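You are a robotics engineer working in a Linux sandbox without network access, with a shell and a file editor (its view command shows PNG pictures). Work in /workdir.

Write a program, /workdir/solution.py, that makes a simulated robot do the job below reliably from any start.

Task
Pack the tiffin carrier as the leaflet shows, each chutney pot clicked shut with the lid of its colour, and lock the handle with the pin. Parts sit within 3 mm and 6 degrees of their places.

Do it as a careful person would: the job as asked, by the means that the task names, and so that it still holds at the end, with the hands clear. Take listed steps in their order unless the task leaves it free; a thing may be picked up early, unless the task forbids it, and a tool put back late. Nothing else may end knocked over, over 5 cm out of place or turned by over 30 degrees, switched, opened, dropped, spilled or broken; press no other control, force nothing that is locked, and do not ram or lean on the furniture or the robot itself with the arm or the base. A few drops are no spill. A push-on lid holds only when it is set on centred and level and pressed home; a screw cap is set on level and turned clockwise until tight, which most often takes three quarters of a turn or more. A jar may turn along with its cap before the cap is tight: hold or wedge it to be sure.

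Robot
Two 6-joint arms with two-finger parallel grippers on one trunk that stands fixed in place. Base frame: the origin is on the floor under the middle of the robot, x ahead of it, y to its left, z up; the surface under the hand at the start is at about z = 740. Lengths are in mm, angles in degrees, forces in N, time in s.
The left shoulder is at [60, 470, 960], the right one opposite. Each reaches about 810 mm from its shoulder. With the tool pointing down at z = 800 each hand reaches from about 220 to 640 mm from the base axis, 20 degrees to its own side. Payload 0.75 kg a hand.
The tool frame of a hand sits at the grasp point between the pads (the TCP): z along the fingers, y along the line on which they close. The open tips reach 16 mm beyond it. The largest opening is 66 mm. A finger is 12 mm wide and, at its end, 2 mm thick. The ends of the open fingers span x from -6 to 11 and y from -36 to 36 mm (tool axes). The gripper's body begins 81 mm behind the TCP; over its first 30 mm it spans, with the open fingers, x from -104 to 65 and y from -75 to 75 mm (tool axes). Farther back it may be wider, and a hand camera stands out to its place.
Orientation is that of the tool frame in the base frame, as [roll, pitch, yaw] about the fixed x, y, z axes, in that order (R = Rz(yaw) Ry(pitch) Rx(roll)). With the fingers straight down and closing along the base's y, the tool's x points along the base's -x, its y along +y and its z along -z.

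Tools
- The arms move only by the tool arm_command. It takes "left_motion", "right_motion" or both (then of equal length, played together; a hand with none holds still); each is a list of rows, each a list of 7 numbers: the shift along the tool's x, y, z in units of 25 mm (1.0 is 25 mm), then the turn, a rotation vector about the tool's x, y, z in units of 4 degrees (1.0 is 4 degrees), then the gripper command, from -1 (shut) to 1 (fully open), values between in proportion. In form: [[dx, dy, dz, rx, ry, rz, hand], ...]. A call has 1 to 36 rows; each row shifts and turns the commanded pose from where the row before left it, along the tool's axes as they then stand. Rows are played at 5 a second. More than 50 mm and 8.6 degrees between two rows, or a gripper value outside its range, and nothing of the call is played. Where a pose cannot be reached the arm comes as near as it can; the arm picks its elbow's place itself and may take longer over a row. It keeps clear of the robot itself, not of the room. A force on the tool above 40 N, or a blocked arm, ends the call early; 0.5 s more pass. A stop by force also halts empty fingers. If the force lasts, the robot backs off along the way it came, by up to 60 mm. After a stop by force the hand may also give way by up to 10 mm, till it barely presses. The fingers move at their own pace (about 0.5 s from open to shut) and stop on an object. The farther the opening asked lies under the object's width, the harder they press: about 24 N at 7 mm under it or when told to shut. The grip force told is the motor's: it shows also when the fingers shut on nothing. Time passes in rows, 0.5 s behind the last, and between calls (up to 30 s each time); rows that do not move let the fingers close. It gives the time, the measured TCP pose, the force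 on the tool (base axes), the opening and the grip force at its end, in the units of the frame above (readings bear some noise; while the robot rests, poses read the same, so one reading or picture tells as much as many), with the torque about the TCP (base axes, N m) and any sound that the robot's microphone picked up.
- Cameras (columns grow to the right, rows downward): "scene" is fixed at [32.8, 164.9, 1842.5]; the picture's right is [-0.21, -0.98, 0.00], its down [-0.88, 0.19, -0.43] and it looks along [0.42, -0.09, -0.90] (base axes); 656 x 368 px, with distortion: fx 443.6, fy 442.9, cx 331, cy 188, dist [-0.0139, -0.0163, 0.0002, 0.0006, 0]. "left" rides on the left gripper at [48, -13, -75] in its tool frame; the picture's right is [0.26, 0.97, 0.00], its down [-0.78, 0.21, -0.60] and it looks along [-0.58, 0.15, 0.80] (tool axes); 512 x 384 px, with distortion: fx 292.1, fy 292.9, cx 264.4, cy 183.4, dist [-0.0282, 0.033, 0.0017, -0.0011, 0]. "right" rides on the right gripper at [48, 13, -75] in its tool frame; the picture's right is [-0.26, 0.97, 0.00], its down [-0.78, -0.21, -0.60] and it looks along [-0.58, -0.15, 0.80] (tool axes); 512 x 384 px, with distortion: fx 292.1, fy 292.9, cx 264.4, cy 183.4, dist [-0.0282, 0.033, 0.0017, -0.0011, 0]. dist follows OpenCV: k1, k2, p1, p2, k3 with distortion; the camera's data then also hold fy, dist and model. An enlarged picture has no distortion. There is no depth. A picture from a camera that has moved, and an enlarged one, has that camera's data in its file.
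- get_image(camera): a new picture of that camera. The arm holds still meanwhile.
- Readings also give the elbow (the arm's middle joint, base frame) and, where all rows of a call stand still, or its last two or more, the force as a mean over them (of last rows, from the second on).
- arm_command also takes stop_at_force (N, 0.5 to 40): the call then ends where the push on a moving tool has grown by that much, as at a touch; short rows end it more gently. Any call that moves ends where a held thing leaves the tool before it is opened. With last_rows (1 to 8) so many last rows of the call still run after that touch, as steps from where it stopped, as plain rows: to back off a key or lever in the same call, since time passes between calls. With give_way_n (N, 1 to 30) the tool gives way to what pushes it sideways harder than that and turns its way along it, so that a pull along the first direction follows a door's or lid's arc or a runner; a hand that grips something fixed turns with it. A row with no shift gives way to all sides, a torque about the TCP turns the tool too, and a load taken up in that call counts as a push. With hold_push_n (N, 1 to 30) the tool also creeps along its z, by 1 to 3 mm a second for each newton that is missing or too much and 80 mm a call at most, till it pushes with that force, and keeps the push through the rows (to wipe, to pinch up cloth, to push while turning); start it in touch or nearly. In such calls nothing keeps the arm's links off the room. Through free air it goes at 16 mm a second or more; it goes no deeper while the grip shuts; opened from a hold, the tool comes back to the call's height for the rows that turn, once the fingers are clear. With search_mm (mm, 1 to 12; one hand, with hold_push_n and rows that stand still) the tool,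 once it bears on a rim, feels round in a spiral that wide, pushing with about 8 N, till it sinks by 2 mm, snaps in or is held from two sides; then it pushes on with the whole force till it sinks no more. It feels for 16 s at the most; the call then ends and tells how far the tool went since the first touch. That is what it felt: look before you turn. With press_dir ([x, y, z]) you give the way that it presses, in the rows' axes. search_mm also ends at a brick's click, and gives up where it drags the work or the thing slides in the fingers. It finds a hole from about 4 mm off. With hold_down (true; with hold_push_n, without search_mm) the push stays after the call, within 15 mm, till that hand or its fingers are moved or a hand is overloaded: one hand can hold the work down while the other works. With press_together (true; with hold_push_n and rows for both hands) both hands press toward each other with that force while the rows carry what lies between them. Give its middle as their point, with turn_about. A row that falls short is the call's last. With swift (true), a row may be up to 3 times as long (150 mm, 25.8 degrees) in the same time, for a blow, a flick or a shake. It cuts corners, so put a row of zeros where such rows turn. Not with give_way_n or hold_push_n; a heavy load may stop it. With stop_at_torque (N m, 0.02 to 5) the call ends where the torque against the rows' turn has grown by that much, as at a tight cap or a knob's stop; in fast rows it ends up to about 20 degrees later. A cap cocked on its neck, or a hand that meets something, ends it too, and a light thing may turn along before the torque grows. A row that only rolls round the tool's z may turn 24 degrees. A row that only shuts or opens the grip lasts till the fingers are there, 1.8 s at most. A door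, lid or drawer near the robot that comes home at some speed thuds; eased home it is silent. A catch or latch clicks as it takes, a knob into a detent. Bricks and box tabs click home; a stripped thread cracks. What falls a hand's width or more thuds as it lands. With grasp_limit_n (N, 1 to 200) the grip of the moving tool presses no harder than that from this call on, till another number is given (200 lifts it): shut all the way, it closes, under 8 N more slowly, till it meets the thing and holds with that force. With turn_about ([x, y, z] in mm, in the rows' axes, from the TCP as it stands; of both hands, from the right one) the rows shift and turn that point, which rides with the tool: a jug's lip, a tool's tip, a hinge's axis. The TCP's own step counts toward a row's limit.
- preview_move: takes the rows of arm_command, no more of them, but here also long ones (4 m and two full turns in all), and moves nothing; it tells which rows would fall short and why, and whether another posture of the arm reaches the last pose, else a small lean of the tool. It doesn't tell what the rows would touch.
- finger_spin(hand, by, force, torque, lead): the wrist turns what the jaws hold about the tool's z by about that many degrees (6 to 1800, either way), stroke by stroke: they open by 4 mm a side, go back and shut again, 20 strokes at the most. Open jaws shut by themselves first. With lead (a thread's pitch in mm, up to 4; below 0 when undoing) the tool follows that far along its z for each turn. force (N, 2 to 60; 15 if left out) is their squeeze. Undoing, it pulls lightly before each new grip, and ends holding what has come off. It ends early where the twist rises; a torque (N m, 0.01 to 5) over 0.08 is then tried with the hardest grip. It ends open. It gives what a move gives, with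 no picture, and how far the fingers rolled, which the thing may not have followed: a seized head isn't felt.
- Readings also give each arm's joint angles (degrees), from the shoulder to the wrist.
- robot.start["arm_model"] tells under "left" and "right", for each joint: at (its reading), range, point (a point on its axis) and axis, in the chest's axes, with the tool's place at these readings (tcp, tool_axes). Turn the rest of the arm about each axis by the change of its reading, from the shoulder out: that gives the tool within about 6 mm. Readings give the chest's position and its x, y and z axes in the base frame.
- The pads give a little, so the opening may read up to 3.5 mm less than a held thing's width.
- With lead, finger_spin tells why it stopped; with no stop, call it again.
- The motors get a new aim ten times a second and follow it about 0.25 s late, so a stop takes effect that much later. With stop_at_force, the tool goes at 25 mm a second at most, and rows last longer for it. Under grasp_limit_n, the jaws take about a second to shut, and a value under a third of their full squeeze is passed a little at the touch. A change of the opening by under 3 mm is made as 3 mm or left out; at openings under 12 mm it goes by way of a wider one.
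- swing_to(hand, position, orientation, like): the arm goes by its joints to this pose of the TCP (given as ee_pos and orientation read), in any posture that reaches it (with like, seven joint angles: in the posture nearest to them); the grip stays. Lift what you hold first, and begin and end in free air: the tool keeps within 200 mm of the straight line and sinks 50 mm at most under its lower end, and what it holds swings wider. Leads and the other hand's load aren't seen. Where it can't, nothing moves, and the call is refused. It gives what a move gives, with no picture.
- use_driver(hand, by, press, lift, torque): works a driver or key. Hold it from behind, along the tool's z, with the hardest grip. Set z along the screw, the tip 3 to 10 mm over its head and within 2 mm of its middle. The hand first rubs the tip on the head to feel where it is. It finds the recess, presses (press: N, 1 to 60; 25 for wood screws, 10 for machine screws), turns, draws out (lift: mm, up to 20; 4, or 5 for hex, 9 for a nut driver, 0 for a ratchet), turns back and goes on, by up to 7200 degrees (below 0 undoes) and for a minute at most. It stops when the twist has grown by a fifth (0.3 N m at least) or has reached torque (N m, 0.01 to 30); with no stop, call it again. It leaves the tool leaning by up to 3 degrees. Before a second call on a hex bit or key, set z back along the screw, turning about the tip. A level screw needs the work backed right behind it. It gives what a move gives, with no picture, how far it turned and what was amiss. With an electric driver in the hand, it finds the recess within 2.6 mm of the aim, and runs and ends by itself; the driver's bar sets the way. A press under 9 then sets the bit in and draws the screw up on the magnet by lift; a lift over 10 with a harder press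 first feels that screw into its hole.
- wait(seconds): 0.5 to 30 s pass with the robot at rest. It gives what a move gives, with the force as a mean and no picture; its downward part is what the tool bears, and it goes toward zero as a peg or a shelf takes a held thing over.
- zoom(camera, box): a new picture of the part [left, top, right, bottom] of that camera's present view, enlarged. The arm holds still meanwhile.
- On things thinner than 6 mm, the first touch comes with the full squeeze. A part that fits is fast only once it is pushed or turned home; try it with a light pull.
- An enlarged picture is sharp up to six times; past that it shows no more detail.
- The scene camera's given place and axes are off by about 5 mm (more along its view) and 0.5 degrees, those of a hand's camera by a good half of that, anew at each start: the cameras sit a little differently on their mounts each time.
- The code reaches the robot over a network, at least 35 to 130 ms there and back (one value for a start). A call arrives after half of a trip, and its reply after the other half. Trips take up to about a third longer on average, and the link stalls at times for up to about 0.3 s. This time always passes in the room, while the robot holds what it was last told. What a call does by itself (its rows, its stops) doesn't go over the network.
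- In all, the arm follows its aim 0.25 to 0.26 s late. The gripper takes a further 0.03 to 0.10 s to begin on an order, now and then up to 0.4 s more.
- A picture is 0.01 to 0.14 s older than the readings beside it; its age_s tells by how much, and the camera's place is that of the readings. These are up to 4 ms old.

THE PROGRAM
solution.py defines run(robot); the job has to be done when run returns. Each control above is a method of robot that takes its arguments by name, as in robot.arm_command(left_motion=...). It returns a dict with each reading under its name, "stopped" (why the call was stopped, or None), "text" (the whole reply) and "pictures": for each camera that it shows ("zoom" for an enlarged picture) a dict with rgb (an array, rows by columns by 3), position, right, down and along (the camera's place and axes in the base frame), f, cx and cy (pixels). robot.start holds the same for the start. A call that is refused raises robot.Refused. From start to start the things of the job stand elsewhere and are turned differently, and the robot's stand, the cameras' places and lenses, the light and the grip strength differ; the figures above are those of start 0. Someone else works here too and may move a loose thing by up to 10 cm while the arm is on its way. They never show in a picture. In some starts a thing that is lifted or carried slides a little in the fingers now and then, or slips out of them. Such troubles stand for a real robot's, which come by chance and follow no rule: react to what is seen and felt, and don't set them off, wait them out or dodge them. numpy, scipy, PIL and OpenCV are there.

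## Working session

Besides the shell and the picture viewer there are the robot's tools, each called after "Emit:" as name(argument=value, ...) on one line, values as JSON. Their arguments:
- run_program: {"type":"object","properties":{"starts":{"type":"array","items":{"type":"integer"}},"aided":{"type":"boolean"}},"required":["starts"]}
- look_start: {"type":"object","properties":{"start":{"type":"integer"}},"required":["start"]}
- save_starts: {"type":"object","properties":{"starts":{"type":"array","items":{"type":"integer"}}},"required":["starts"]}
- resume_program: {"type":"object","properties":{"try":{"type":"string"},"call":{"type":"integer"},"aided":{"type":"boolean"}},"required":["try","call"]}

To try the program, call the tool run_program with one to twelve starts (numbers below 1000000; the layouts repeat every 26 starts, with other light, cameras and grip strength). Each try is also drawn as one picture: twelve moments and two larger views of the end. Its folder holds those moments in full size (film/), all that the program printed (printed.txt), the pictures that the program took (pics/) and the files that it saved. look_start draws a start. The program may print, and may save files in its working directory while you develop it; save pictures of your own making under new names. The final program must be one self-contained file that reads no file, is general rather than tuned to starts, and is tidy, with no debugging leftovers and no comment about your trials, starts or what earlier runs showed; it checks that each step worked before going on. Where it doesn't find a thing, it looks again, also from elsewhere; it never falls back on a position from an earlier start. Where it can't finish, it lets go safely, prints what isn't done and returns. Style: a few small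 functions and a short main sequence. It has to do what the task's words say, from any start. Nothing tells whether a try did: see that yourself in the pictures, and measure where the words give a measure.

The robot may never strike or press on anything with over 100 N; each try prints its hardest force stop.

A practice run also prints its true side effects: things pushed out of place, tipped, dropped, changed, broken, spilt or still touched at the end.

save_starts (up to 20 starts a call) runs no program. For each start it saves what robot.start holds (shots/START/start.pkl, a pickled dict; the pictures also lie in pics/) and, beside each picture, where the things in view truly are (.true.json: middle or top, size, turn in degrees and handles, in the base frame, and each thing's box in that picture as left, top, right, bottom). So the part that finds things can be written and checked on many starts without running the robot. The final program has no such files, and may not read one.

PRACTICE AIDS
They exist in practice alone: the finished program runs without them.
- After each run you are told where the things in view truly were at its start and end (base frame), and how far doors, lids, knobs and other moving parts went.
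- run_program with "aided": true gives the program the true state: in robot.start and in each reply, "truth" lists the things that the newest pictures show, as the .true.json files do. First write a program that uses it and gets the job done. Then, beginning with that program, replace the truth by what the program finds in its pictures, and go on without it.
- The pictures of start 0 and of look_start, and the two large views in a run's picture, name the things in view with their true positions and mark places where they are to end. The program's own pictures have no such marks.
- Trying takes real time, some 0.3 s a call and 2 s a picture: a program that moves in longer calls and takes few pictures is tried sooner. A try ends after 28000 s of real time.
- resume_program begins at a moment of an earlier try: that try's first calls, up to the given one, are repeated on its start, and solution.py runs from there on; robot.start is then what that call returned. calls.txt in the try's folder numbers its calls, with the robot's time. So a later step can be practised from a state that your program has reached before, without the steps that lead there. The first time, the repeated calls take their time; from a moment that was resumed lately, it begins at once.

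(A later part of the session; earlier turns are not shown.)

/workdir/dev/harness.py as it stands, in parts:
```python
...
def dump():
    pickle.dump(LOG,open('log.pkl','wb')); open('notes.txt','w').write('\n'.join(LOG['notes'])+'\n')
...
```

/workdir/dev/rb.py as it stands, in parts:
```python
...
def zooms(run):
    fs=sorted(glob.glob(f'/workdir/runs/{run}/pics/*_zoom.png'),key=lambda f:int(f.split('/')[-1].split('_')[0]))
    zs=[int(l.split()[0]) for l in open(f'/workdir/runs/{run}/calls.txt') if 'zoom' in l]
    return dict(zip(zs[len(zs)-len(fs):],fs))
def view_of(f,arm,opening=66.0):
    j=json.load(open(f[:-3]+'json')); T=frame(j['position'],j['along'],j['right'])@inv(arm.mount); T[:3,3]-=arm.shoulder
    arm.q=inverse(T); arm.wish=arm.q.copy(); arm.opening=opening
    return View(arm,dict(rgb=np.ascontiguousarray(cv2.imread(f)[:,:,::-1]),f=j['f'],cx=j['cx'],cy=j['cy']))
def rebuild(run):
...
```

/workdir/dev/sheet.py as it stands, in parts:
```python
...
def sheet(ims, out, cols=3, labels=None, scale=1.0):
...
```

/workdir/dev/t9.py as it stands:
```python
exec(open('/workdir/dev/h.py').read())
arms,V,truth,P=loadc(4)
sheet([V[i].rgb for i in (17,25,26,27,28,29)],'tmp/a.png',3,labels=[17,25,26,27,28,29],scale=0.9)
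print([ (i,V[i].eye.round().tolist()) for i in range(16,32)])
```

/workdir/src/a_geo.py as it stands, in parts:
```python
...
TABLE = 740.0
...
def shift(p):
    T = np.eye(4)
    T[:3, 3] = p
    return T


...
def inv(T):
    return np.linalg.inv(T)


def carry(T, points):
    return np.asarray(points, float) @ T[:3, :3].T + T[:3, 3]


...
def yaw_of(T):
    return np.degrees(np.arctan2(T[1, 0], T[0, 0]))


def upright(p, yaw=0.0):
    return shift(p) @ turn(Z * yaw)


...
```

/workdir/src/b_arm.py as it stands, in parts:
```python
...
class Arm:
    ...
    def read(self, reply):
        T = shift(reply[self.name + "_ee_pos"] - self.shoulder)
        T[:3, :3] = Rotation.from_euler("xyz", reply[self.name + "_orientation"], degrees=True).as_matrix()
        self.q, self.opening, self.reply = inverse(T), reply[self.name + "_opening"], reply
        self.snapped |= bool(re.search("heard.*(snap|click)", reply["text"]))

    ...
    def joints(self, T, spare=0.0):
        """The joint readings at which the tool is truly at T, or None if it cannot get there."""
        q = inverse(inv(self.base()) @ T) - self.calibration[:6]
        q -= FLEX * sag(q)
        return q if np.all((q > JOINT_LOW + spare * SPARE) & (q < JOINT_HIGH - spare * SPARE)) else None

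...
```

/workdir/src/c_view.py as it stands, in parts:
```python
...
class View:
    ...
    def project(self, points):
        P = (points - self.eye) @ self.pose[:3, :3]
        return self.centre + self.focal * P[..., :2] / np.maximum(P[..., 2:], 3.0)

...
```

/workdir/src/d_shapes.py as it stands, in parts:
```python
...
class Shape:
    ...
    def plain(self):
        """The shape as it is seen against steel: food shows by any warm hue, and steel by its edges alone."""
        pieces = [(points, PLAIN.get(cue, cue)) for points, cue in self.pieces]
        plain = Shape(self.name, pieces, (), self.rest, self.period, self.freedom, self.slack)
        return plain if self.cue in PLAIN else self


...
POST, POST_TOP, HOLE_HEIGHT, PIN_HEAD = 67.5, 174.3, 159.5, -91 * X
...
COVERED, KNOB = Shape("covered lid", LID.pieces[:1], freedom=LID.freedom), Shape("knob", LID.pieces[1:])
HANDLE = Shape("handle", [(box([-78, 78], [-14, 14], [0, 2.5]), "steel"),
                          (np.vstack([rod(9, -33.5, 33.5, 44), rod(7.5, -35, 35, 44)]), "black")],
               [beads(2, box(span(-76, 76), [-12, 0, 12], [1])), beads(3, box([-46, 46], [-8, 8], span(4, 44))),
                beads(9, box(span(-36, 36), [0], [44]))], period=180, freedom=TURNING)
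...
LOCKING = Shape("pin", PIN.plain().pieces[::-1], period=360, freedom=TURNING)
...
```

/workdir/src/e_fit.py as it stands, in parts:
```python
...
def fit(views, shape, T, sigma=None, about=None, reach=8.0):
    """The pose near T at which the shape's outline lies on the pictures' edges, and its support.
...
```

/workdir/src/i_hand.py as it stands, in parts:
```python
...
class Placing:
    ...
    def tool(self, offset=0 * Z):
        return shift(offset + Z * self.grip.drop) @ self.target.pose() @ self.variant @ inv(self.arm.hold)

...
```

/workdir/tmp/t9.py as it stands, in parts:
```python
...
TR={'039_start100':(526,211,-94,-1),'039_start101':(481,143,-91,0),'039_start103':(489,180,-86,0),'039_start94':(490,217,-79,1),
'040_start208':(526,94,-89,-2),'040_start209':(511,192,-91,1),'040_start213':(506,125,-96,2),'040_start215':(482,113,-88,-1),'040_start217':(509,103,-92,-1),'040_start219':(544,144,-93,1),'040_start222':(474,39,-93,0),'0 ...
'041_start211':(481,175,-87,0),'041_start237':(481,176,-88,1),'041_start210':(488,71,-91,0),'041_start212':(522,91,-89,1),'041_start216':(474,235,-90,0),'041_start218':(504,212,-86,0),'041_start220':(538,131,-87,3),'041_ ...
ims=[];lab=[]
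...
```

```bash
cd /workdir && cat tmp/t9.py; echo ------; cat tmp/t8.py; echo -----; cat dev/rb.py; echo ------; cat dev/e7.py; echo -----; cat dev/mk7.sh; ls runs | tail -5; ls runs/$(ls runs | tail -1)
```

```text
__name__='x'
exec(open('/workdir/dev/rb.py').read())
np.set_printoptions(precision=1,suppress=True)
TR={'039_start100':(526,211,-94,-1),'039_start101':(481,143,-91,0),'039_start103':(489,180,-86,0),'039_start94':(490,217,-79,1),
'040_start208':(526,94,-89,-2),'040_start209':(511,192,-91,1),'040_start213':(506,125,-96,2),'040_start215':(482,113,-88,-1),'040_start217':(509,103,-92,-1),'040_start219':(544,144,-93,1),'040_start222':(474,39,-93,0),'040_start225':(477,65,-86,0),'040_start228':(500,129,-86,2),
'041_start211':(481,175,-87,0),'041_start237':(481,176,-88,1),'041_start210':(488,71,-91,0),'041_start212':(522,91,-89,1),'041_start216':(474,235,-90,0),'041_start218':(504,212,-86,0),'041_start220':(538,131,-87,3),'041_start221':(545,166,-92,0),'041_start223':(526,190,-79,-1.4),'041_start227':(498,139,-87,-1),'041_start229':(479,191,-92,-1)}
ims=[];lab=[]
for r,(x,y,yaw,tr) in TR.items():
    Zs=zooms(r); w=rebuild(r); k=max(Zs); j=json.load(open(Zs[k][:-3]+'json'))
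    best=None
    for arm in w.arms:
        v=view_of(Zs[k],arm)
        if arm.joints(arm.tool()) is None: continue
        for dx in (-6,0,6):
          for dy in (-6,0,6):
            L,s=fit([v],COVERED,upright([x+dx,y+dy,TABLE+132],yaw+180),[4,4,1,0,0,0],reach=7.0)
            C=L@shift(-Z*132)
            H,sh=max((fit([v],HANDLE.plain(),C@upright([0,yy,151],0),[2,2,.5,0,0,1.5],reach=2.2) for yy in (-2,0,2)),key=lambda p:p[1]) if s>0.4 else (None,0)
            if best is None or s+sh>best[0]: best=(s+sh,arm,v,L,C,H,s,sh)
    _,arm,v,L,C,H,s,sh=best
    P,sp=fit([v],LOCKING,C@shift(Z*HOLE_HEIGHT),[4,4,3,3,3,3],reach=7.0)
    P2=fit([v],LOCKING,upright(P[:3,3],yaw_of(P)),[3,3,2,0,0,3],reach=4.0)[0]
    P3=fit([v],LOCKING,upright([*P[:2,3],C[2,3]+HOLE_HEIGHT-1],yaw_of(P)),[3,3,0.3,0,0,3],reach=4.0)[0]
    print(r,arm.name,k,f'truth {tr} | vs lid {(inv(C)@P2)[0,3]:.1f} vs handle {(inv(H)@P2)[0,3]:.1f} dz {(inv(C)@P2)[2,3]-HOLE_HEIGHT:.1f} | fixed z: lid {(inv(C)@P3)[0,3]:.1f} handle {(inv(H)@P3)[0,3]:.1f} | shares {s:.2f} {sh:.2f} {sp:.2f}',flush=True)
    if r[-3:] in ('220','213','208','228'): ims.append(v.rgb); lab.append(r)
sheet(ims,'/workdir/tmp/a.png',2,lab)
------
__name__='x'
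exec(open('/workdir/dev/rb.py').read())
np.set_printoptions(precision=1,suppress=True)
runs=sorted(glob.glob('runs/039_*')+glob.glob('runs/040_*')+glob.glob('runs/041_*'))[int(sys.argv[1])::2]
res={}
for r in runs:
    r=r.split('/')[1]; Zs=zooms(r); w=rebuild(r); arm=w.packer; C=w.carrier.pose; keys=list(Zs); out=[]
    for k,f in Zs.items():
        j=json.load(open(f[:-3]+'json'))
        if not(400<j['f']<560 and k>70): continue
        top=view_of(Zs[keys[keys.index(k)-1]],arm); side=view_of(f,arm)
        opts=[]
        for n,(sh,z) in enumerate(zip(TINS+[LID],(6,48,90,132))):
            if (k<200)!=(n==0) or (200<k<450)!=(n==1): continue
            ray=top.pose[:3,:3]@unit([0,-0.22,1]); p=top.eye+ray*(TABLE+z+sh.middle[2]-top.eye[2])/ray[2]
            for dy in (-4,0,4):
                T,s=fit([top],sh,upright([p[0],p[1],TABLE+z],yaw_of(C)+dy),[4,4,3,3,3,3*(n<3)],reach=7.0)
                black=likeness(top.sample(top.project(carry(upright([p[0],p[1],TABLE+151]),disc(9,0,12))))[0],'black').mean()
                opts.append((s+(n==3)*(2*black-1)*3,s,n,T,sh,z))
        _,s,n,T,sh,z=max(opts,key=lambda o:o[0]); yaw=2*(n<3); T3=T
        T=fit([top],sh,upright(T[:3,3],yaw_of(T)),[3,3,2,0,0,3*(n<3)],reach=4.0)[0]
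        level=upright([*T[:2,3],TABLE+z],yaw_of(T))
        for reach in (6.0,3.0): level=fit([side],KNOB if n==3 else sh,level,[3,3,.5,0,0,yaw],reach=reach)[0]
        tilted,st=fit([side],sh,level,[3,3,2,3,3,yaw],reach=3.0)
        ben=upright([*level[:2,3],TABLE],yaw_of(C)); s2=copy.copy(side); s2.cover(carry(ben,can(60,10,(level-ben)[2,3]+sh.pieces[0][0][0,2])),1.0)
        base,sb=fit([s2],BASE_ASLANT,ben,[4,4,.3,0,0,0],reach=7.0)
        res[r,k]=dict(n=n,T=T,T3=T3,level=level,tilted=tilted,base=base,top=keys[keys.index(k)-1])
        if n<3: out.append(f'{k}:{"RWQL"[n]} {(level-base)[:2,3].round(1).tolist()} t{(tilted[:2,2]*57.3).round(1).tolist()} z{T[2,3]-TABLE-z:.1f}')
    print(r[9:],' | '.join(out),flush=True)
pickle.dump(res,open(f'tmp/seat{sys.argv[1]}.pkl','wb'))
-----
# rebuilds the survey of a run from its saved pictures; cached in runs/X/rb.pkl
exec(open('/workdir/dev/h.py').read())
def zooms(run):
    fs=sorted(glob.glob(f'/workdir/runs/{run}/pics/*_zoom.png'),key=lambda f:int(f.split('/')[-1].split('_')[0]))
    zs=[int(l.split()[0]) for l in open(f'/workdir/runs/{run}/calls.txt') if 'zoom' in l]
    return dict(zip(zs[len(zs)-len(fs):],fs))
def view_of(f,arm,opening=66.0):
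    j=json.load(open(f[:-3]+'json')); T=frame(j['position'],j['along'],j['right'])@inv(arm.mount); T[:3,3]-=arm.shoulder
    arm.q=inverse(T); arm.wish=arm.q.copy(); arm.opening=opening
    return View(arm,dict(rgb=np.ascontiguousarray(cv2.imread(f)[:,:,::-1]),f=j['f'],cx=j['cx'],cy=j['cy']))
def rebuild(run):
    class R: start=pickle.load(open('/workdir/shots/0/start.pkl','rb'))
    w=World(R); p=f'/workdir/runs/{run}/rb.pkl'
    if not os.path.exists(p):
        V=[view_of(f,w.arms[k//16]) for k,f in enumerate(list(zooms(run).values())[:32])]
        for a in w.arms: balance_colours(a,[v for v in V if v.arm is a])
        pairs=match_features(V); calibrate(w.arms,V,lambda _:epipolar_misses(V,pairs),[24,16,12,8,6,4,3,2,1.5,1,.7,.5,.5])
        identify(w,V); refine(w,V,pairs); identify(w,V); map_clutter(w,V)
        pickle.dump(state(w)|dict(tints=[a.tint for a in w.arms]),open(p,'wb'))
    s=pickle.load(open(p,'rb')); restore(w,s)
    for a,t in zip(w.arms,s['tints']): a.tint=t
    return w
def closed(w,C=None):
    if C is not None: w.carrier.pose=C
    for th,z in zip(w.things[1:6],(6,48,90,132,151)): th.pose=w.carrier.pose@shift(Z*z); th.packed=True
    for th in w.things[7:]: th.pose=None
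    return w
def lay(st): return layout(st) if st<13 else rebuild(f'034_start{st}' if st<23 else f'037_start{st}')
if __name__=='__main__':
    for r in sys.argv[1:]:
        w=rebuild(r); print(r,w.carrier.pose[:2,3],yaw_of(w.carrier.pose),[t.name for t in w.things if t.pose is None])
------
_caught=caught
def caught(arm):
    T=arm.tool(); n=len(LOG['moves']); k=_caught(arm)
    note('  CAUGHT',k,[m['miss'].round(1).tolist() for m in LOG['moves'][n-1:]]); return k
def true_pin(w,tag):
    T=ROBOT.get_image(camera='scene').get('truth') or []
    C=[t for t in T if t['name']=='tiffin carrier']
    if C:
        F=inv(upright([*C[0]['centre'][:2],740],yaw_of(w.carrier.pose)))
        note('TRUE',tag,C[0]['centre'],C[0]['yaw'],'believed',w.carrier.pose[:2,3],yaw_of(w.carrier.pose),[(t['name'],carry(F,t['centre']).round(1).tolist(),t['yaw']) for t in T if 'pin' in t['name'] and 'stand' not in t['name']])
_inspect2=inspect
def inspect(w,arm,th,tg):
    if th.shape is TINS[0]: true_pin(w,'before')
    _inspect2(w,arm,th,tg)
    if th.shape in (PIN,TINS[0]): true_pin(w,th.name)
_leave_pin=leave_pin
def leave_pin(arm,goal):
    n=len(LOG['moves']); s=lambda: (carry(inv(goal)@arm.tool()@arm.hold,PIN_HEAD)-PIN_HEAD).round(1); a=s()
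    _set=arm.set_jaws
    def sj(*x): note('  LEAVE from',a,'to',s(),'lines',len(LOG['moves'])-n); del arm.set_jaws; _set(*x)
    arm.set_jaws=sj; _leave_pin(arm,goal)
_draw=draw_carrier
def draw_carrier(w,arm,pull):
    C=w.carrier.pose; n=len(LOG['moves']); _draw(w,arm,pull); note('  DRAWN',pull,(w.carrier.pose-C)[:2,3],yaw_of(w.carrier.pose)-yaw_of(C),[m['miss'].round(1).tolist() for m in LOG['moves'][n:]])
def experiment(w,tag):
    if not tag: survey(w); checkpoint(w,'survey'); true_pin(w,'survey')
    WATCH[0]=True
    for shape,tg in leaflet(w):
        if shape in (*TINS,LID,HANDLE,PIN) and not w.of(shape)[0].packed:
            pack(w,shape,tg); w.packer.resync(); checkpoint(w,shape.name); dump()
    pin=w.of(PIN)[0]
    for x in (-5,0):
        pin.packed,pin.corrections=False,0; note('TRIAL',x); pack(w,PIN,Target(shift([x,0,HOLE_HEIGHT]),w.carrier)); dump()
    for a in w.arms: park(w,a)
    note('DONE',ROBOT.last.get('time_s'))
-----
cd /workdir; python3 - <<'P'
s=open('dev/e1.py').read().split('def experiment')[0]; open('tmp/e1_head.py','w').write(s)
P
dev/mk.sh tmp/e1_head.py dev/e7.py
041_start221
041_start223
041_start227
041_start229
041_start237
calls.txt
film
film.png
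pics
printed.txt
rb.pkl
solution.py
```

```bash
cd /workdir && cat src/e_fit.py src/c_view.py && cat dev/h.py | head -60
```

```text
# ---------------------------------------------------------------- finding and fitting

def outline(view, points, T):
    """Points along a convex piece's outline in a view, with their pixels and outward normals."""
    uv = view.project(carry(T, points))
    k = cv2.convexHull(uv.astype(np.float32), returnPoints=False)[:, 0]
    k = np.r_[k, k[0]]
    sides = np.diff(uv[k], axis=0)
    run = np.r_[0, np.cumsum(np.linalg.norm(sides, axis=1))]
    n = int(np.clip(run[-1] / 4, 12, 100))
    at = (np.arange(n) + 0.5) * run[-1] / n
    P = np.column_stack([np.interp(at, run, points[k, axis]) for axis in range(3)])
    along = unit(sides[np.minimum(np.searchsorted(run, at, "right"), len(sides)) - 1])
    return P, view.project(carry(T, P)), np.column_stack([along[:, 1], -along[:, 0]])


def edge_profiles(view, points, cue, T, s, wide):
    """Across a convex piece's outline, at these offsets: how strong an edge is, and how like the piece's own."""
    P, uv, normal = outline(view, points, T)
    at = lambda d: view.sample(uv[:, None] + normal[:, None] * (s + d)[:, None])
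    (within, clear_within), (beyond, clear_beyond) = at(-wide), at(wide)
    if cue == "any":
        likely = np.linalg.norm(np.log(within + 20) - np.log(beyond + 20), axis=2) / 0.3
    else:
        likely = (likeness(within, cue) - likeness(beyond, cue)) / 0.7
    return P, uv, normal, np.linalg.norm(at(0.5)[0] - at(-0.5)[0], axis=2), likely * clear_within * clear_beyond


def ridge_profiles(view, points, width, T, s):
    """The same across a bright level strip of this width, such as the top of a steel rim."""
    ahead = unit(np.gradient(points, axis=0))
    uv, on, beside = (view.project(carry(T, points + d)) for d in (0, ahead, np.cross(Z, ahead) * width / 2))
    normal = unit(on - uv)[:, ::-1] * [1, -1]
    half = np.maximum(abs(np.sum((beside - uv) * normal, 1, keepdims=True)), 1.0)
    samples = [view.sample(uv[:, None] + normal[:, None] * (s + side * (half + d))[..., None]) for d in (-0.8, 0.8) for side in (1, -1)]
    white = np.log([np.minimum(colours[..., 1], colours[..., 2]) + 20 for colours, _ in samples])
    strength = np.sqrt(np.maximum(white[:2] - white[2:], 0).prod(0))
    return points, uv, normal, strength, strength / 0.1 * samples[2][1] * samples[3][1]


def edge_marks(view, shape, T, reach, plain=True):
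    """For each outline point in sight: the point, the edge's pixel, the normal, the edge's offset in mm
    and whether there is a likely edge within reach at all. Pieces without a colour cue count if plain."""
    mm = view.pixel(carry(T, shape.middle))
    far = max(reach / mm, 1.5)
    step = max(0.5, far / 24)
    s = np.arange(-round(far / step), round(far / step) + 1) * step
    marks = [np.zeros((0, 9))]
    for points, cue in [piece for piece in shape.pieces if plain or piece[1] != "any"]:
        if isinstance(cue, str):
            P, uv, normal, strength, likely = edge_profiles(view, points, cue, T, s, 1.5 if cue == "any" else max(2, 0.5 / mm))
        else:
            P, uv, normal, strength, likely = ridge_profiles(view, points, cue, T, s)
        likely = np.clip(likely, 0, 1)
        k = np.argmax((np.sqrt(strength) * likely * np.exp(-(s / far) ** 2))[:, 1:-1], 1) + 1
        rows = np.arange(len(k))
        low, peak, high = (strength[rows, k + d] for d in (-1, 0, 1))
        offset = s[k] + step * np.clip((low - high) / np.minimum(2 * (low - 2 * peak + high), -1e-3), -1, 1)
        found = likely[rows, k] > 0.3
        marks.append(np.column_stack([P, uv + normal * offset[:, None], normal, offset * mm, found])[view.sample(uv)[1]])
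    return np.vstack(marks)


def mark_misses(view, T, marks):
    """By how many pixels the outline at pose T misses these edge marks."""
    return np.sum((view.project(carry(T, marks[:, :3])) - marks[:, 3:5]) * marks[:, 5:7], axis=1)


def nudge(T, x, about):
    return about @ shift(x[:3]) @ turn(x[3:]) @ inv(about) @ T


def views_of(views, shape, T, most=8):
    """Those views that show this place best."""
    point = carry(T, shape.middle)
    seen = [view for view in views if view.sample(view.project(point[None]))[1][0]]
    return sorted(seen, key=lambda view: view.pixel(point) / unit(view.eye - point)[2] ** 2)[:most]


def support(views, shape, T):
    """The share of the outline in sight that has an edge right on it; 0 if too little is in sight."""
    hits = []
    for view in views:
        near = 2 * shape.slack + max(0.25, 0.7 * view.pixel(carry(T, shape.middle)))
        marks = edge_marks(view, shape, T, min(2.0, 2 * near), shape.cue == "any")
        hits += list(marks[:, 8] * (abs(marks[:, 7]) < near))
    return np.mean(hits) if len(hits) >= 15 else 0.0


def fit(views, shape, T, sigma=None, about=None, reach=8.0):
    """The pose near T at which the shape's outline lies on the pictures' edges, and its support.

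    sigma tells how free the pose is along and about the axes of the frame about (by default the part's own).
    """
    sigma = shape.freedom if sigma is None else np.array(sigma, float)
    about = T if about is None else about
    x = np.zeros(6)
    for reach in np.geomspace(reach, 1.0, 6) if views else ():
        now = nudge(T, x, about)
        seen = [(view, view.pixel(carry(now, shape.middle)), edge_marks(view, shape, now, reach, reach <= 2.2)) for view in views]
        seen = [(view, mm, marks[marks[:, 8] > 0]) for view, mm, marks in seen]

        def misses(x):
            moved = nudge(T, x, about)
            return np.concatenate([mark_misses(view, moved, marks) * mm / np.hypot(shape.slack, 0.4 * mm)
                                   for view, mm, marks in seen])

        x = solve(misses, x, sigma, [1.5 * reach] * 2, trust=0.3 * reach)
    return nudge(T, x, about), support(views, shape, nudge(T, x, about))


def plan_view(views, cue, xs, ys, z, steep=8, doubt=1e-3):
    """The mean likeness of each point of a level grid over the views, the steep ones counting most."""
    grid = np.dstack([*np.meshgrid(xs, ys, indexing="ij"), np.full((len(xs), len(ys)), z)]).astype(np.float32)
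    total, weight = np.zeros((2,) + grid.shape[:2], np.float32)
    for view in views:
        colours, clear = view.sample(view.project(grid))
        w = clear * unit(view.eye - grid)[..., 2] ** steep
        total += w * likeness(colours, cue)
        weight += w
    return total / np.maximum(weight, doubt)


def stencil(shape, yaw, step):
    """A filter that answers to the shape's outline from above: plus just inside it, minus just outside."""
    cue, half = shape.cue, int((np.linalg.norm(shape.corners[:, :2], axis=1).max() + 8) / step)
    cover = np.zeros((16 * half + 8,) * 2, np.uint8)
    for points, _ in shape.pieces:
        if abs(points[:, 2].mean() - shape.pieces[0][0][:, 2].mean()) < 15:
            flat = carry(turn(Z * yaw), points)[:, 1::-1] * 8 / step + 8 * half + 4
            cv2.fillConvexPoly(cover, cv2.convexHull(flat.astype(np.int32)), 255)
    cover = cv2.resize(cover.astype(np.float32), (2 * half + 1,) * 2, interpolation=cv2.INTER_AREA)
    kernel = cv2.GaussianBlur(cover, (0, 0), 1.0 / step) - cv2.GaussianBlur(cover, (0, 0), 4.0 / step)
    return 2 * kernel / abs(kernel).sum()


def find(views, shape, low, high, count, z=None):
    """Up to count fitted poses of the shape between these corners of the table, each with its support."""
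    step, z, fine, shape = 2.0, TABLE + ON_STAND.get(shape, shape.rest) if z is None else z, shape, shape.rough
    xs, ys = (np.arange(a - shape.size, b + shape.size, step) for a, b in zip(low, high))
    image = plan_view(views, shape.cue, xs, ys, z + shape.pieces[0][0][:, 2].mean())
    best, yaws = np.zeros((2,) + image.shape, np.float32)
    for yaw in np.arange(0, max(shape.period, 1), 150 / shape.size):
        answer = cv2.filter2D(image, -1, stencil(shape, yaw, step), borderType=cv2.BORDER_REPLICATE)
        yaws[answer > best], best = yaw, np.maximum(best, answer)
    found = []
    for _ in range(count):
        i, j = np.unravel_index(best.argmax(), best.shape)
        T = upright([xs[i], ys[j], z], yaws[i, j])
        for model in dict.fromkeys([shape, fine]):
            T, share = fit(views_of(views, shape, T), model, T, reach=6.0)
        found.append((T, share))
        cv2.circle(best, (int(j), int(i)), int(0.8 * shape.size / step), 0.0, -1)
    return sorted(found, key=lambda pair: -pair[1])



# ---------------------------------------------------------------- pictures

WOOD = np.array([0.29, 0.38])


def finger_corners(opening):
    """The corners of each finger's hull, in the tool's frame."""
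    rings = [(16.5, -4.5, 8.5, 0, 2), (-29, -22, 23, 4, 22), (-47, -28, 28, 7, 27), (-57, -22, 22, 8, 27)]
    return [np.array([[x, side * (opening / 2 + y), z] for z, x0, x1, y0, y1 in rings for x in (x0, x1) for y in (y0, y1)])
            for side in (1, -1)]


class View:
    """A picture of a hand camera, with the arm's readings at that moment."""

    def __init__(self, arm, picture):
        self.arm, self.q, self.rgb = arm, arm.q.copy(), picture["rgb"]
        self.f, self.centre = picture["f"], np.array([picture["cx"], picture["cy"]])
        self.smooth = cv2.GaussianBlur(self.rgb.astype(np.float32), (0, 0), 0.7) * arm.tint
        self.clear = np.ones(self.rgb.shape[:2], np.float32)
        self.place()
        for corners in finger_corners(arm.opening):
            self.cover(carry(arm.tool(), corners), 1.5)

    def place(self):
        """Works out where the camera was, by the arm's present calibration."""
        self.pose = self.arm.tool(self.q) @ self.arm.lens()
        self.eye, self.focal = self.pose[:3, 3], self.f * (1 + self.arm.calibration[17])

    def project(self, points):
        P = (points - self.eye) @ self.pose[:3, :3]
        return self.centre + self.focal * P[..., :2] / np.maximum(P[..., 2:], 3.0)

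    def pixel(self, point):
        """The size of a pixel at this point."""
        return max((point - self.eye) @ self.pose[:3, 2], 3.0) / self.focal

    def shadow(self, points, margin):
        """1 in the part of the picture that a convex body takes up, 0 elsewhere."""
        pad = margin * np.vstack([np.eye(3), -np.eye(3)])
        hull = cv2.convexHull(self.project((points[:, None] + pad).reshape(-1, 3)).astype(np.int32))
        return cv2.fillConvexPoly(np.zeros_like(self.clear), hull, 1.0)

    def cover(self, points, margin):
        self.clear = self.clear * (1 - self.shadow(points, margin))

    def through(self, points):
        """The view through an opening with these corners."""
        view = copy.copy(self)
        view.clear = self.clear * self.shadow(points, 0.0)
        return view

    def sample(self, uv):
        """Colours at these pixels, and whether each is in the picture and not hidden."""
        flat = uv.reshape(-1, uv.shape[-2], 2).astype(np.float32)
        colours, clear = (cv2.remap(image, flat, None, cv2.INTER_LINEAR) for image in (self.smooth, self.clear))
        return colours.reshape(uv.shape[:-1] + (3,)), clear.reshape(uv.shape[:-1]) > 0.99


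def balance_colours(arm, views):
    """Takes the colour cast out of this arm's pictures, by the hue of the wooden table."""
    hues = -np.diff(np.log(np.vstack([view.smooth[::6, ::6].reshape(-1, 3) for view in views]) + 4))
    red, blue = np.median(hues[hues.sum(1) > 0.4], axis=0) - WOOD
    for colours in [arm.tint] + [view.smooth for view in views]:
        colours *= np.exp([-red, 0, blue])


def match_features(views):
    """Pairs of like features in two views: both views' numbers and both normalised image points."""
    sift = cv2.SIFT_create(900, contrastThreshold=0.015, enable_precise_upscale=True)
    found, pairs = [], []
    for view in views:
        mask = cv2.erode(view.clear, np.ones((15, 15))).astype(np.uint8)
        keys, marks = sift.detectAndCompute(cv2.cvtColor(view.rgb, cv2.COLOR_RGB2GRAY), mask)
        if len(keys) > 5:
            rays = (np.array([key.pt for key in keys]) - view.centre) / view.f
            found.append((views.index(view), rays, np.sqrt(marks / marks.sum(1, keepdims=True))))
    for (i, rays_i, marks_i), (j, rays_j, marks_j) in itertools.combinations(found, 2):
        cost = 1 - marks_i @ marks_j.T
        best, two = cost.argmin(1), np.partition(cost, 1, axis=1)
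        good = (two[:, 0] < 0.55 * two[:, 1]) & (cost.argmin(0)[best] == np.arange(len(best)))
        if good.sum() >= 5:
            pairs.append(np.column_stack([np.tile([i, j], (good.sum(), 1)), rays_i[good], rays_j[best[good]]]))
    return np.vstack(pairs)


def feature_rays(views, pairs):
    """For both ends of each pair: the camera's rotation, its place and the ray to the feature."""
    poses, zooms = np.array([view.pose for view in views]), np.array([view.focal / view.f for view in views])
    for end in (0, 1):
        k = pairs[:, end].astype(int)
        rays = np.column_stack([pairs[:, 2 + 2 * end:4 + 2 * end] / zooms[k, None], np.ones(len(k))])
        yield poses[k, :3, :3], poses[k, :3, 3], np.einsum("nij,nj->ni", poses[k, :3, :3], rays)


def epipolar_misses(views, pairs):
    """By how many pixels the two rays of each pair miss each other."""
    (Ra, pa, a), (Rb, pb, b) = feature_rays(views, pairs)
    na, nb = np.cross(pb - pa, a), np.cross(pb - pa, b)
    slopes = np.hstack([np.einsum("nji,nj->ni", Rb, na)[:, :2], np.einsum("nji,nj->ni", Ra, nb)[:, :2]])
    return views[0].f * np.sum(na * b, 1) / np.linalg.norm(slopes, axis=1)


def calibrate(arms, views, misses, scales, more=()):
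    """Fits both arms' calibrations, and more unknowns of these sigmas, so that misses(unknowns) vanish."""
    def residuals(x):
        for arm, c in zip(arms, x[:36].reshape(2, 18)):
            arm.calibration = c.copy()
        for view in views:
            view.place()
        return misses(x[36:])

    start = np.concatenate([arm.calibration for arm in arms] + [np.zeros(len(more))])
    x = solve(residuals, start, np.r_[Arm.SIGMA, Arm.SIGMA, more], scales)
    residuals(x)
    return x[36:]

# development helpers
import sys,pickle,time,glob,os; sys.path.insert(0,'/workdir/dev')
for _f in sorted(glob.glob('/workdir/src/[a-y]_*.py')): exec(compile(open(_f).read(),_f,'exec'))
from sheet import sheet
np.set_printoptions(suppress=True,precision=2,linewidth=220)
def load(path):
    D=pickle.load(open(path,'rb'))
    class R: start=D['start']
    arms={h:Arm(R,h) for h in('left','right')}; views=[]; truth={}
    for e in D['views']:
        A=arms[e['arm']]; A.q=e['q']; A.opening=e['opening']; views.append(View(A,e['pic']))
        for t in e['truth'] or []: truth[(t['name'],tuple(t['centre']))]=t
    return arms,views,list(truth.values())
def ortho(v,T,w,h,s,grid=10,img=None):
    Xg,Yg=np.meshgrid(np.arange(-w*s,w*s)/s,-np.arange(-h*s,h*s)/s); uv=v.project(carry(T,np.dstack([Xg,Yg,0*Xg]))).astype(np.float32)
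    im=cv2.remap(v.rgb if img is None else img,uv[...,0],uv[...,1],cv2.INTER_CUBIC)
    return gridded(im,w,h,s,grid) if grid else im
def gridded(im,w,h,s,grid):
    im=np.ascontiguousarray(im.astype(np.uint8)); ov=im.copy()
    for k in range(-int(w//grid),int(w//grid)+1):
        x=int(round((k*grid+w)*s)); cv2.line(ov,(x,0),(x,im.shape[0]),(0,255,255) if k else (255,0,0)); cv2.putText(im,str(k*grid),(x+1,im.shape[0]-4),0,0.35,(255,255,0))
    for k in range(-int(h//grid),int(h//grid)+1):
        y=int(round((h-k*grid)*s)); cv2.line(ov,(0,y),(im.shape[1],y),(0,255,255) if k else (255,0,0)); cv2.putText(im,str(k*grid),(1,y-2),0,0.35,(255,255,0))
    return cv2.addWeighted(im,0.7,ov,0.3,0)
def loadc(st,run='012'):
    arms,V,truth=load(f'/workdir/runs/{run}_start{st}/survey.pkl'); c,P=pickle.load(open(f'/workdir/runs/{run}_start{st}/cal.pkl','rb'))
    for a,x in zip(arms.values(),c): a.calibration=x
    for v in V: v.place()
    return arms,V,truth,P

def draw(v,things,scale=1,crop=None):
    im=cv2.resize(v.rgb,None,fx=scale,fy=scale,interpolation=cv2.INTER_CUBIC) if scale!=1 else v.rgb.copy()
    for sh,T in things:
        m=edge_marks(v,sh,T,2.0); near=2*sh.slack+max(.25,.7*v.pixel(carry(T,sh.middle)))
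        for a,r in zip(v.project(carry(T,m[:,:3])),m):
            cv2.circle(im,tuple(np.round(((a+.5)*scale-.5)*16).astype(int)),16,(0,255,255) if r[8] and abs(r[7])<near else (255,0,255),-1,cv2.LINE_AA,4)
    return im

def loadw(st,run='012'):
    D=pickle.load(open(f'/workdir/runs/{run}_start{st}/survey.pkl','rb'))
    class R: start=D['start']
    w=World(R); restore(w,pickle.load(open(f'/workdir/runs/{run}_start{st}/world.pkl','rb'))); return w
def state(w): return dict(cal=[a.calibration for a in w.arms],things=[(t.pose,t.packed) for t in w.things],clutter=w.clutter,ground=w.ground)
def restore(w,s):
    for a,c in zip(w.arms,s['cal']): a.calibration=c
    for t,(p,k) in zip(w.things,s["things"]): t.pose,t.packed=p,k or t.shape is CARRIER
    w.clutter,w.ground=s['clutter'],s['ground']
def topmap(w,s=0.5):
    im=np.full((int(760*s),int(1440*s),3),255,np.uint8); px=lambda p:(int((800-p[1])*s),int((920-p[0])*s))
    for p in w.ground: cv2.circle(im,px(p),1,(240,220,190),-1)
    O=w.obstacles()
    for p in O[np.argsort(O[:,2])]:
        c=cv2.applyColorMap(np.uint8([[np.clip((p[2]+p[3]-740)*1.3,0,255)]]),cv2.COLORMAP_JET)[0,0][::-1].tolist()
        cv2.circle(im,px(p),max(1,int(p[3]*s)),c,-1)
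    return im
def use(name): exec(open(f'/workdir/dev/{name}.py').read().split('\nif __name__')[0],globals())
def loadck(run,ck=None):
    class R: start=pickle.load(open('/workdir/shots/0/start.pkl','rb'))
    fs=sorted(glob.glob(f'/workdir/runs/{run}/ck_*.pkl')); s=pickle.load(open(fs[0] if ck is None else f'/workdir/runs/{run}/ck_{ck:04d}.pkl','rb'))
    w=World(R); restore(w,s); return w
```

```bash
cd /workdir && cat > tmp/t10.py <<'P'
__name__='x'
exec(open('/workdir/dev/rb.py').read())
np.set_printoptions(precision=1,suppress=True)
src=open('tmp/t9.py').read(); exec(src[src.index('TR='):src.index('ims=')])
out={}; ims=[];lab=[]
for r,(x,y,yaw,tr) in TR.items():
    Zs=zooms(r); w=rebuild(r); k=max(Zs)
    best=None
    for arm in w.arms:
        v=view_of(Zs[k],arm)
        if arm.joints(arm.tool()) is None: continue
        for dx in (-6,0,6):
          for dy in (-6,0,6):
            L,s=fit([v],COVERED,upright([x+dx,y+dy,TABLE+132],yaw+180),[4,4,1,0,0,0],reach=7.0)
            C=L@shift(-Z*132)
            H,sh=max((fit([v],HANDLE.plain(),C@upright([0,yy,151],0),[2,2,.5,0,0,1.5],reach=2.2) for yy in (-2,0,2)),key=lambda p:p[1]) if s>0.4 else (None,0)
            if best is None or s+sh>best[0]: best=(s+sh,arm,v,L,C,H,s,sh)
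    _,arm,v,L,C,H,s,sh=best
    P,sp=fit([v],LOCKING,C@shift(Z*HOLE_HEIGHT),[4,4,3,3,3,3],reach=7.0)
    P2=fit([v],LOCKING,upright(P[:3,3],yaw_of(P)),[3,3,2,0,0,3],reach=4.0)[0]
    out[r]=dict(arm=arm.name,f=Zs[k],C=C,H=H,P=P2,tr=tr)
    c=v.project(carry(C,[-80,0,160])[None])[0].astype(int); im=cv2.copyMakeBorder(v.rgb,100,100,100,100,0)
    ims.append(cv2.resize(im[c[1]+100-60:c[1]+100+60,c[0]+100-70:c[0]+100+70],None,fx=2.2,fy=2.2,interpolation=cv2.INTER_CUBIC)); lab.append(f'{r[9:]} {tr} {carry(inv(C),v.eye).round().tolist()}')
pickle.dump(out,open('tmp/pin.pkl','wb'))
sheet(ims,'/workdir/tmp/a.png',6,lab)
P
time python3 tmp/t10.py
```

```text
real	0m7.735s
user	0m7.698s
sys	0m0.103s
```

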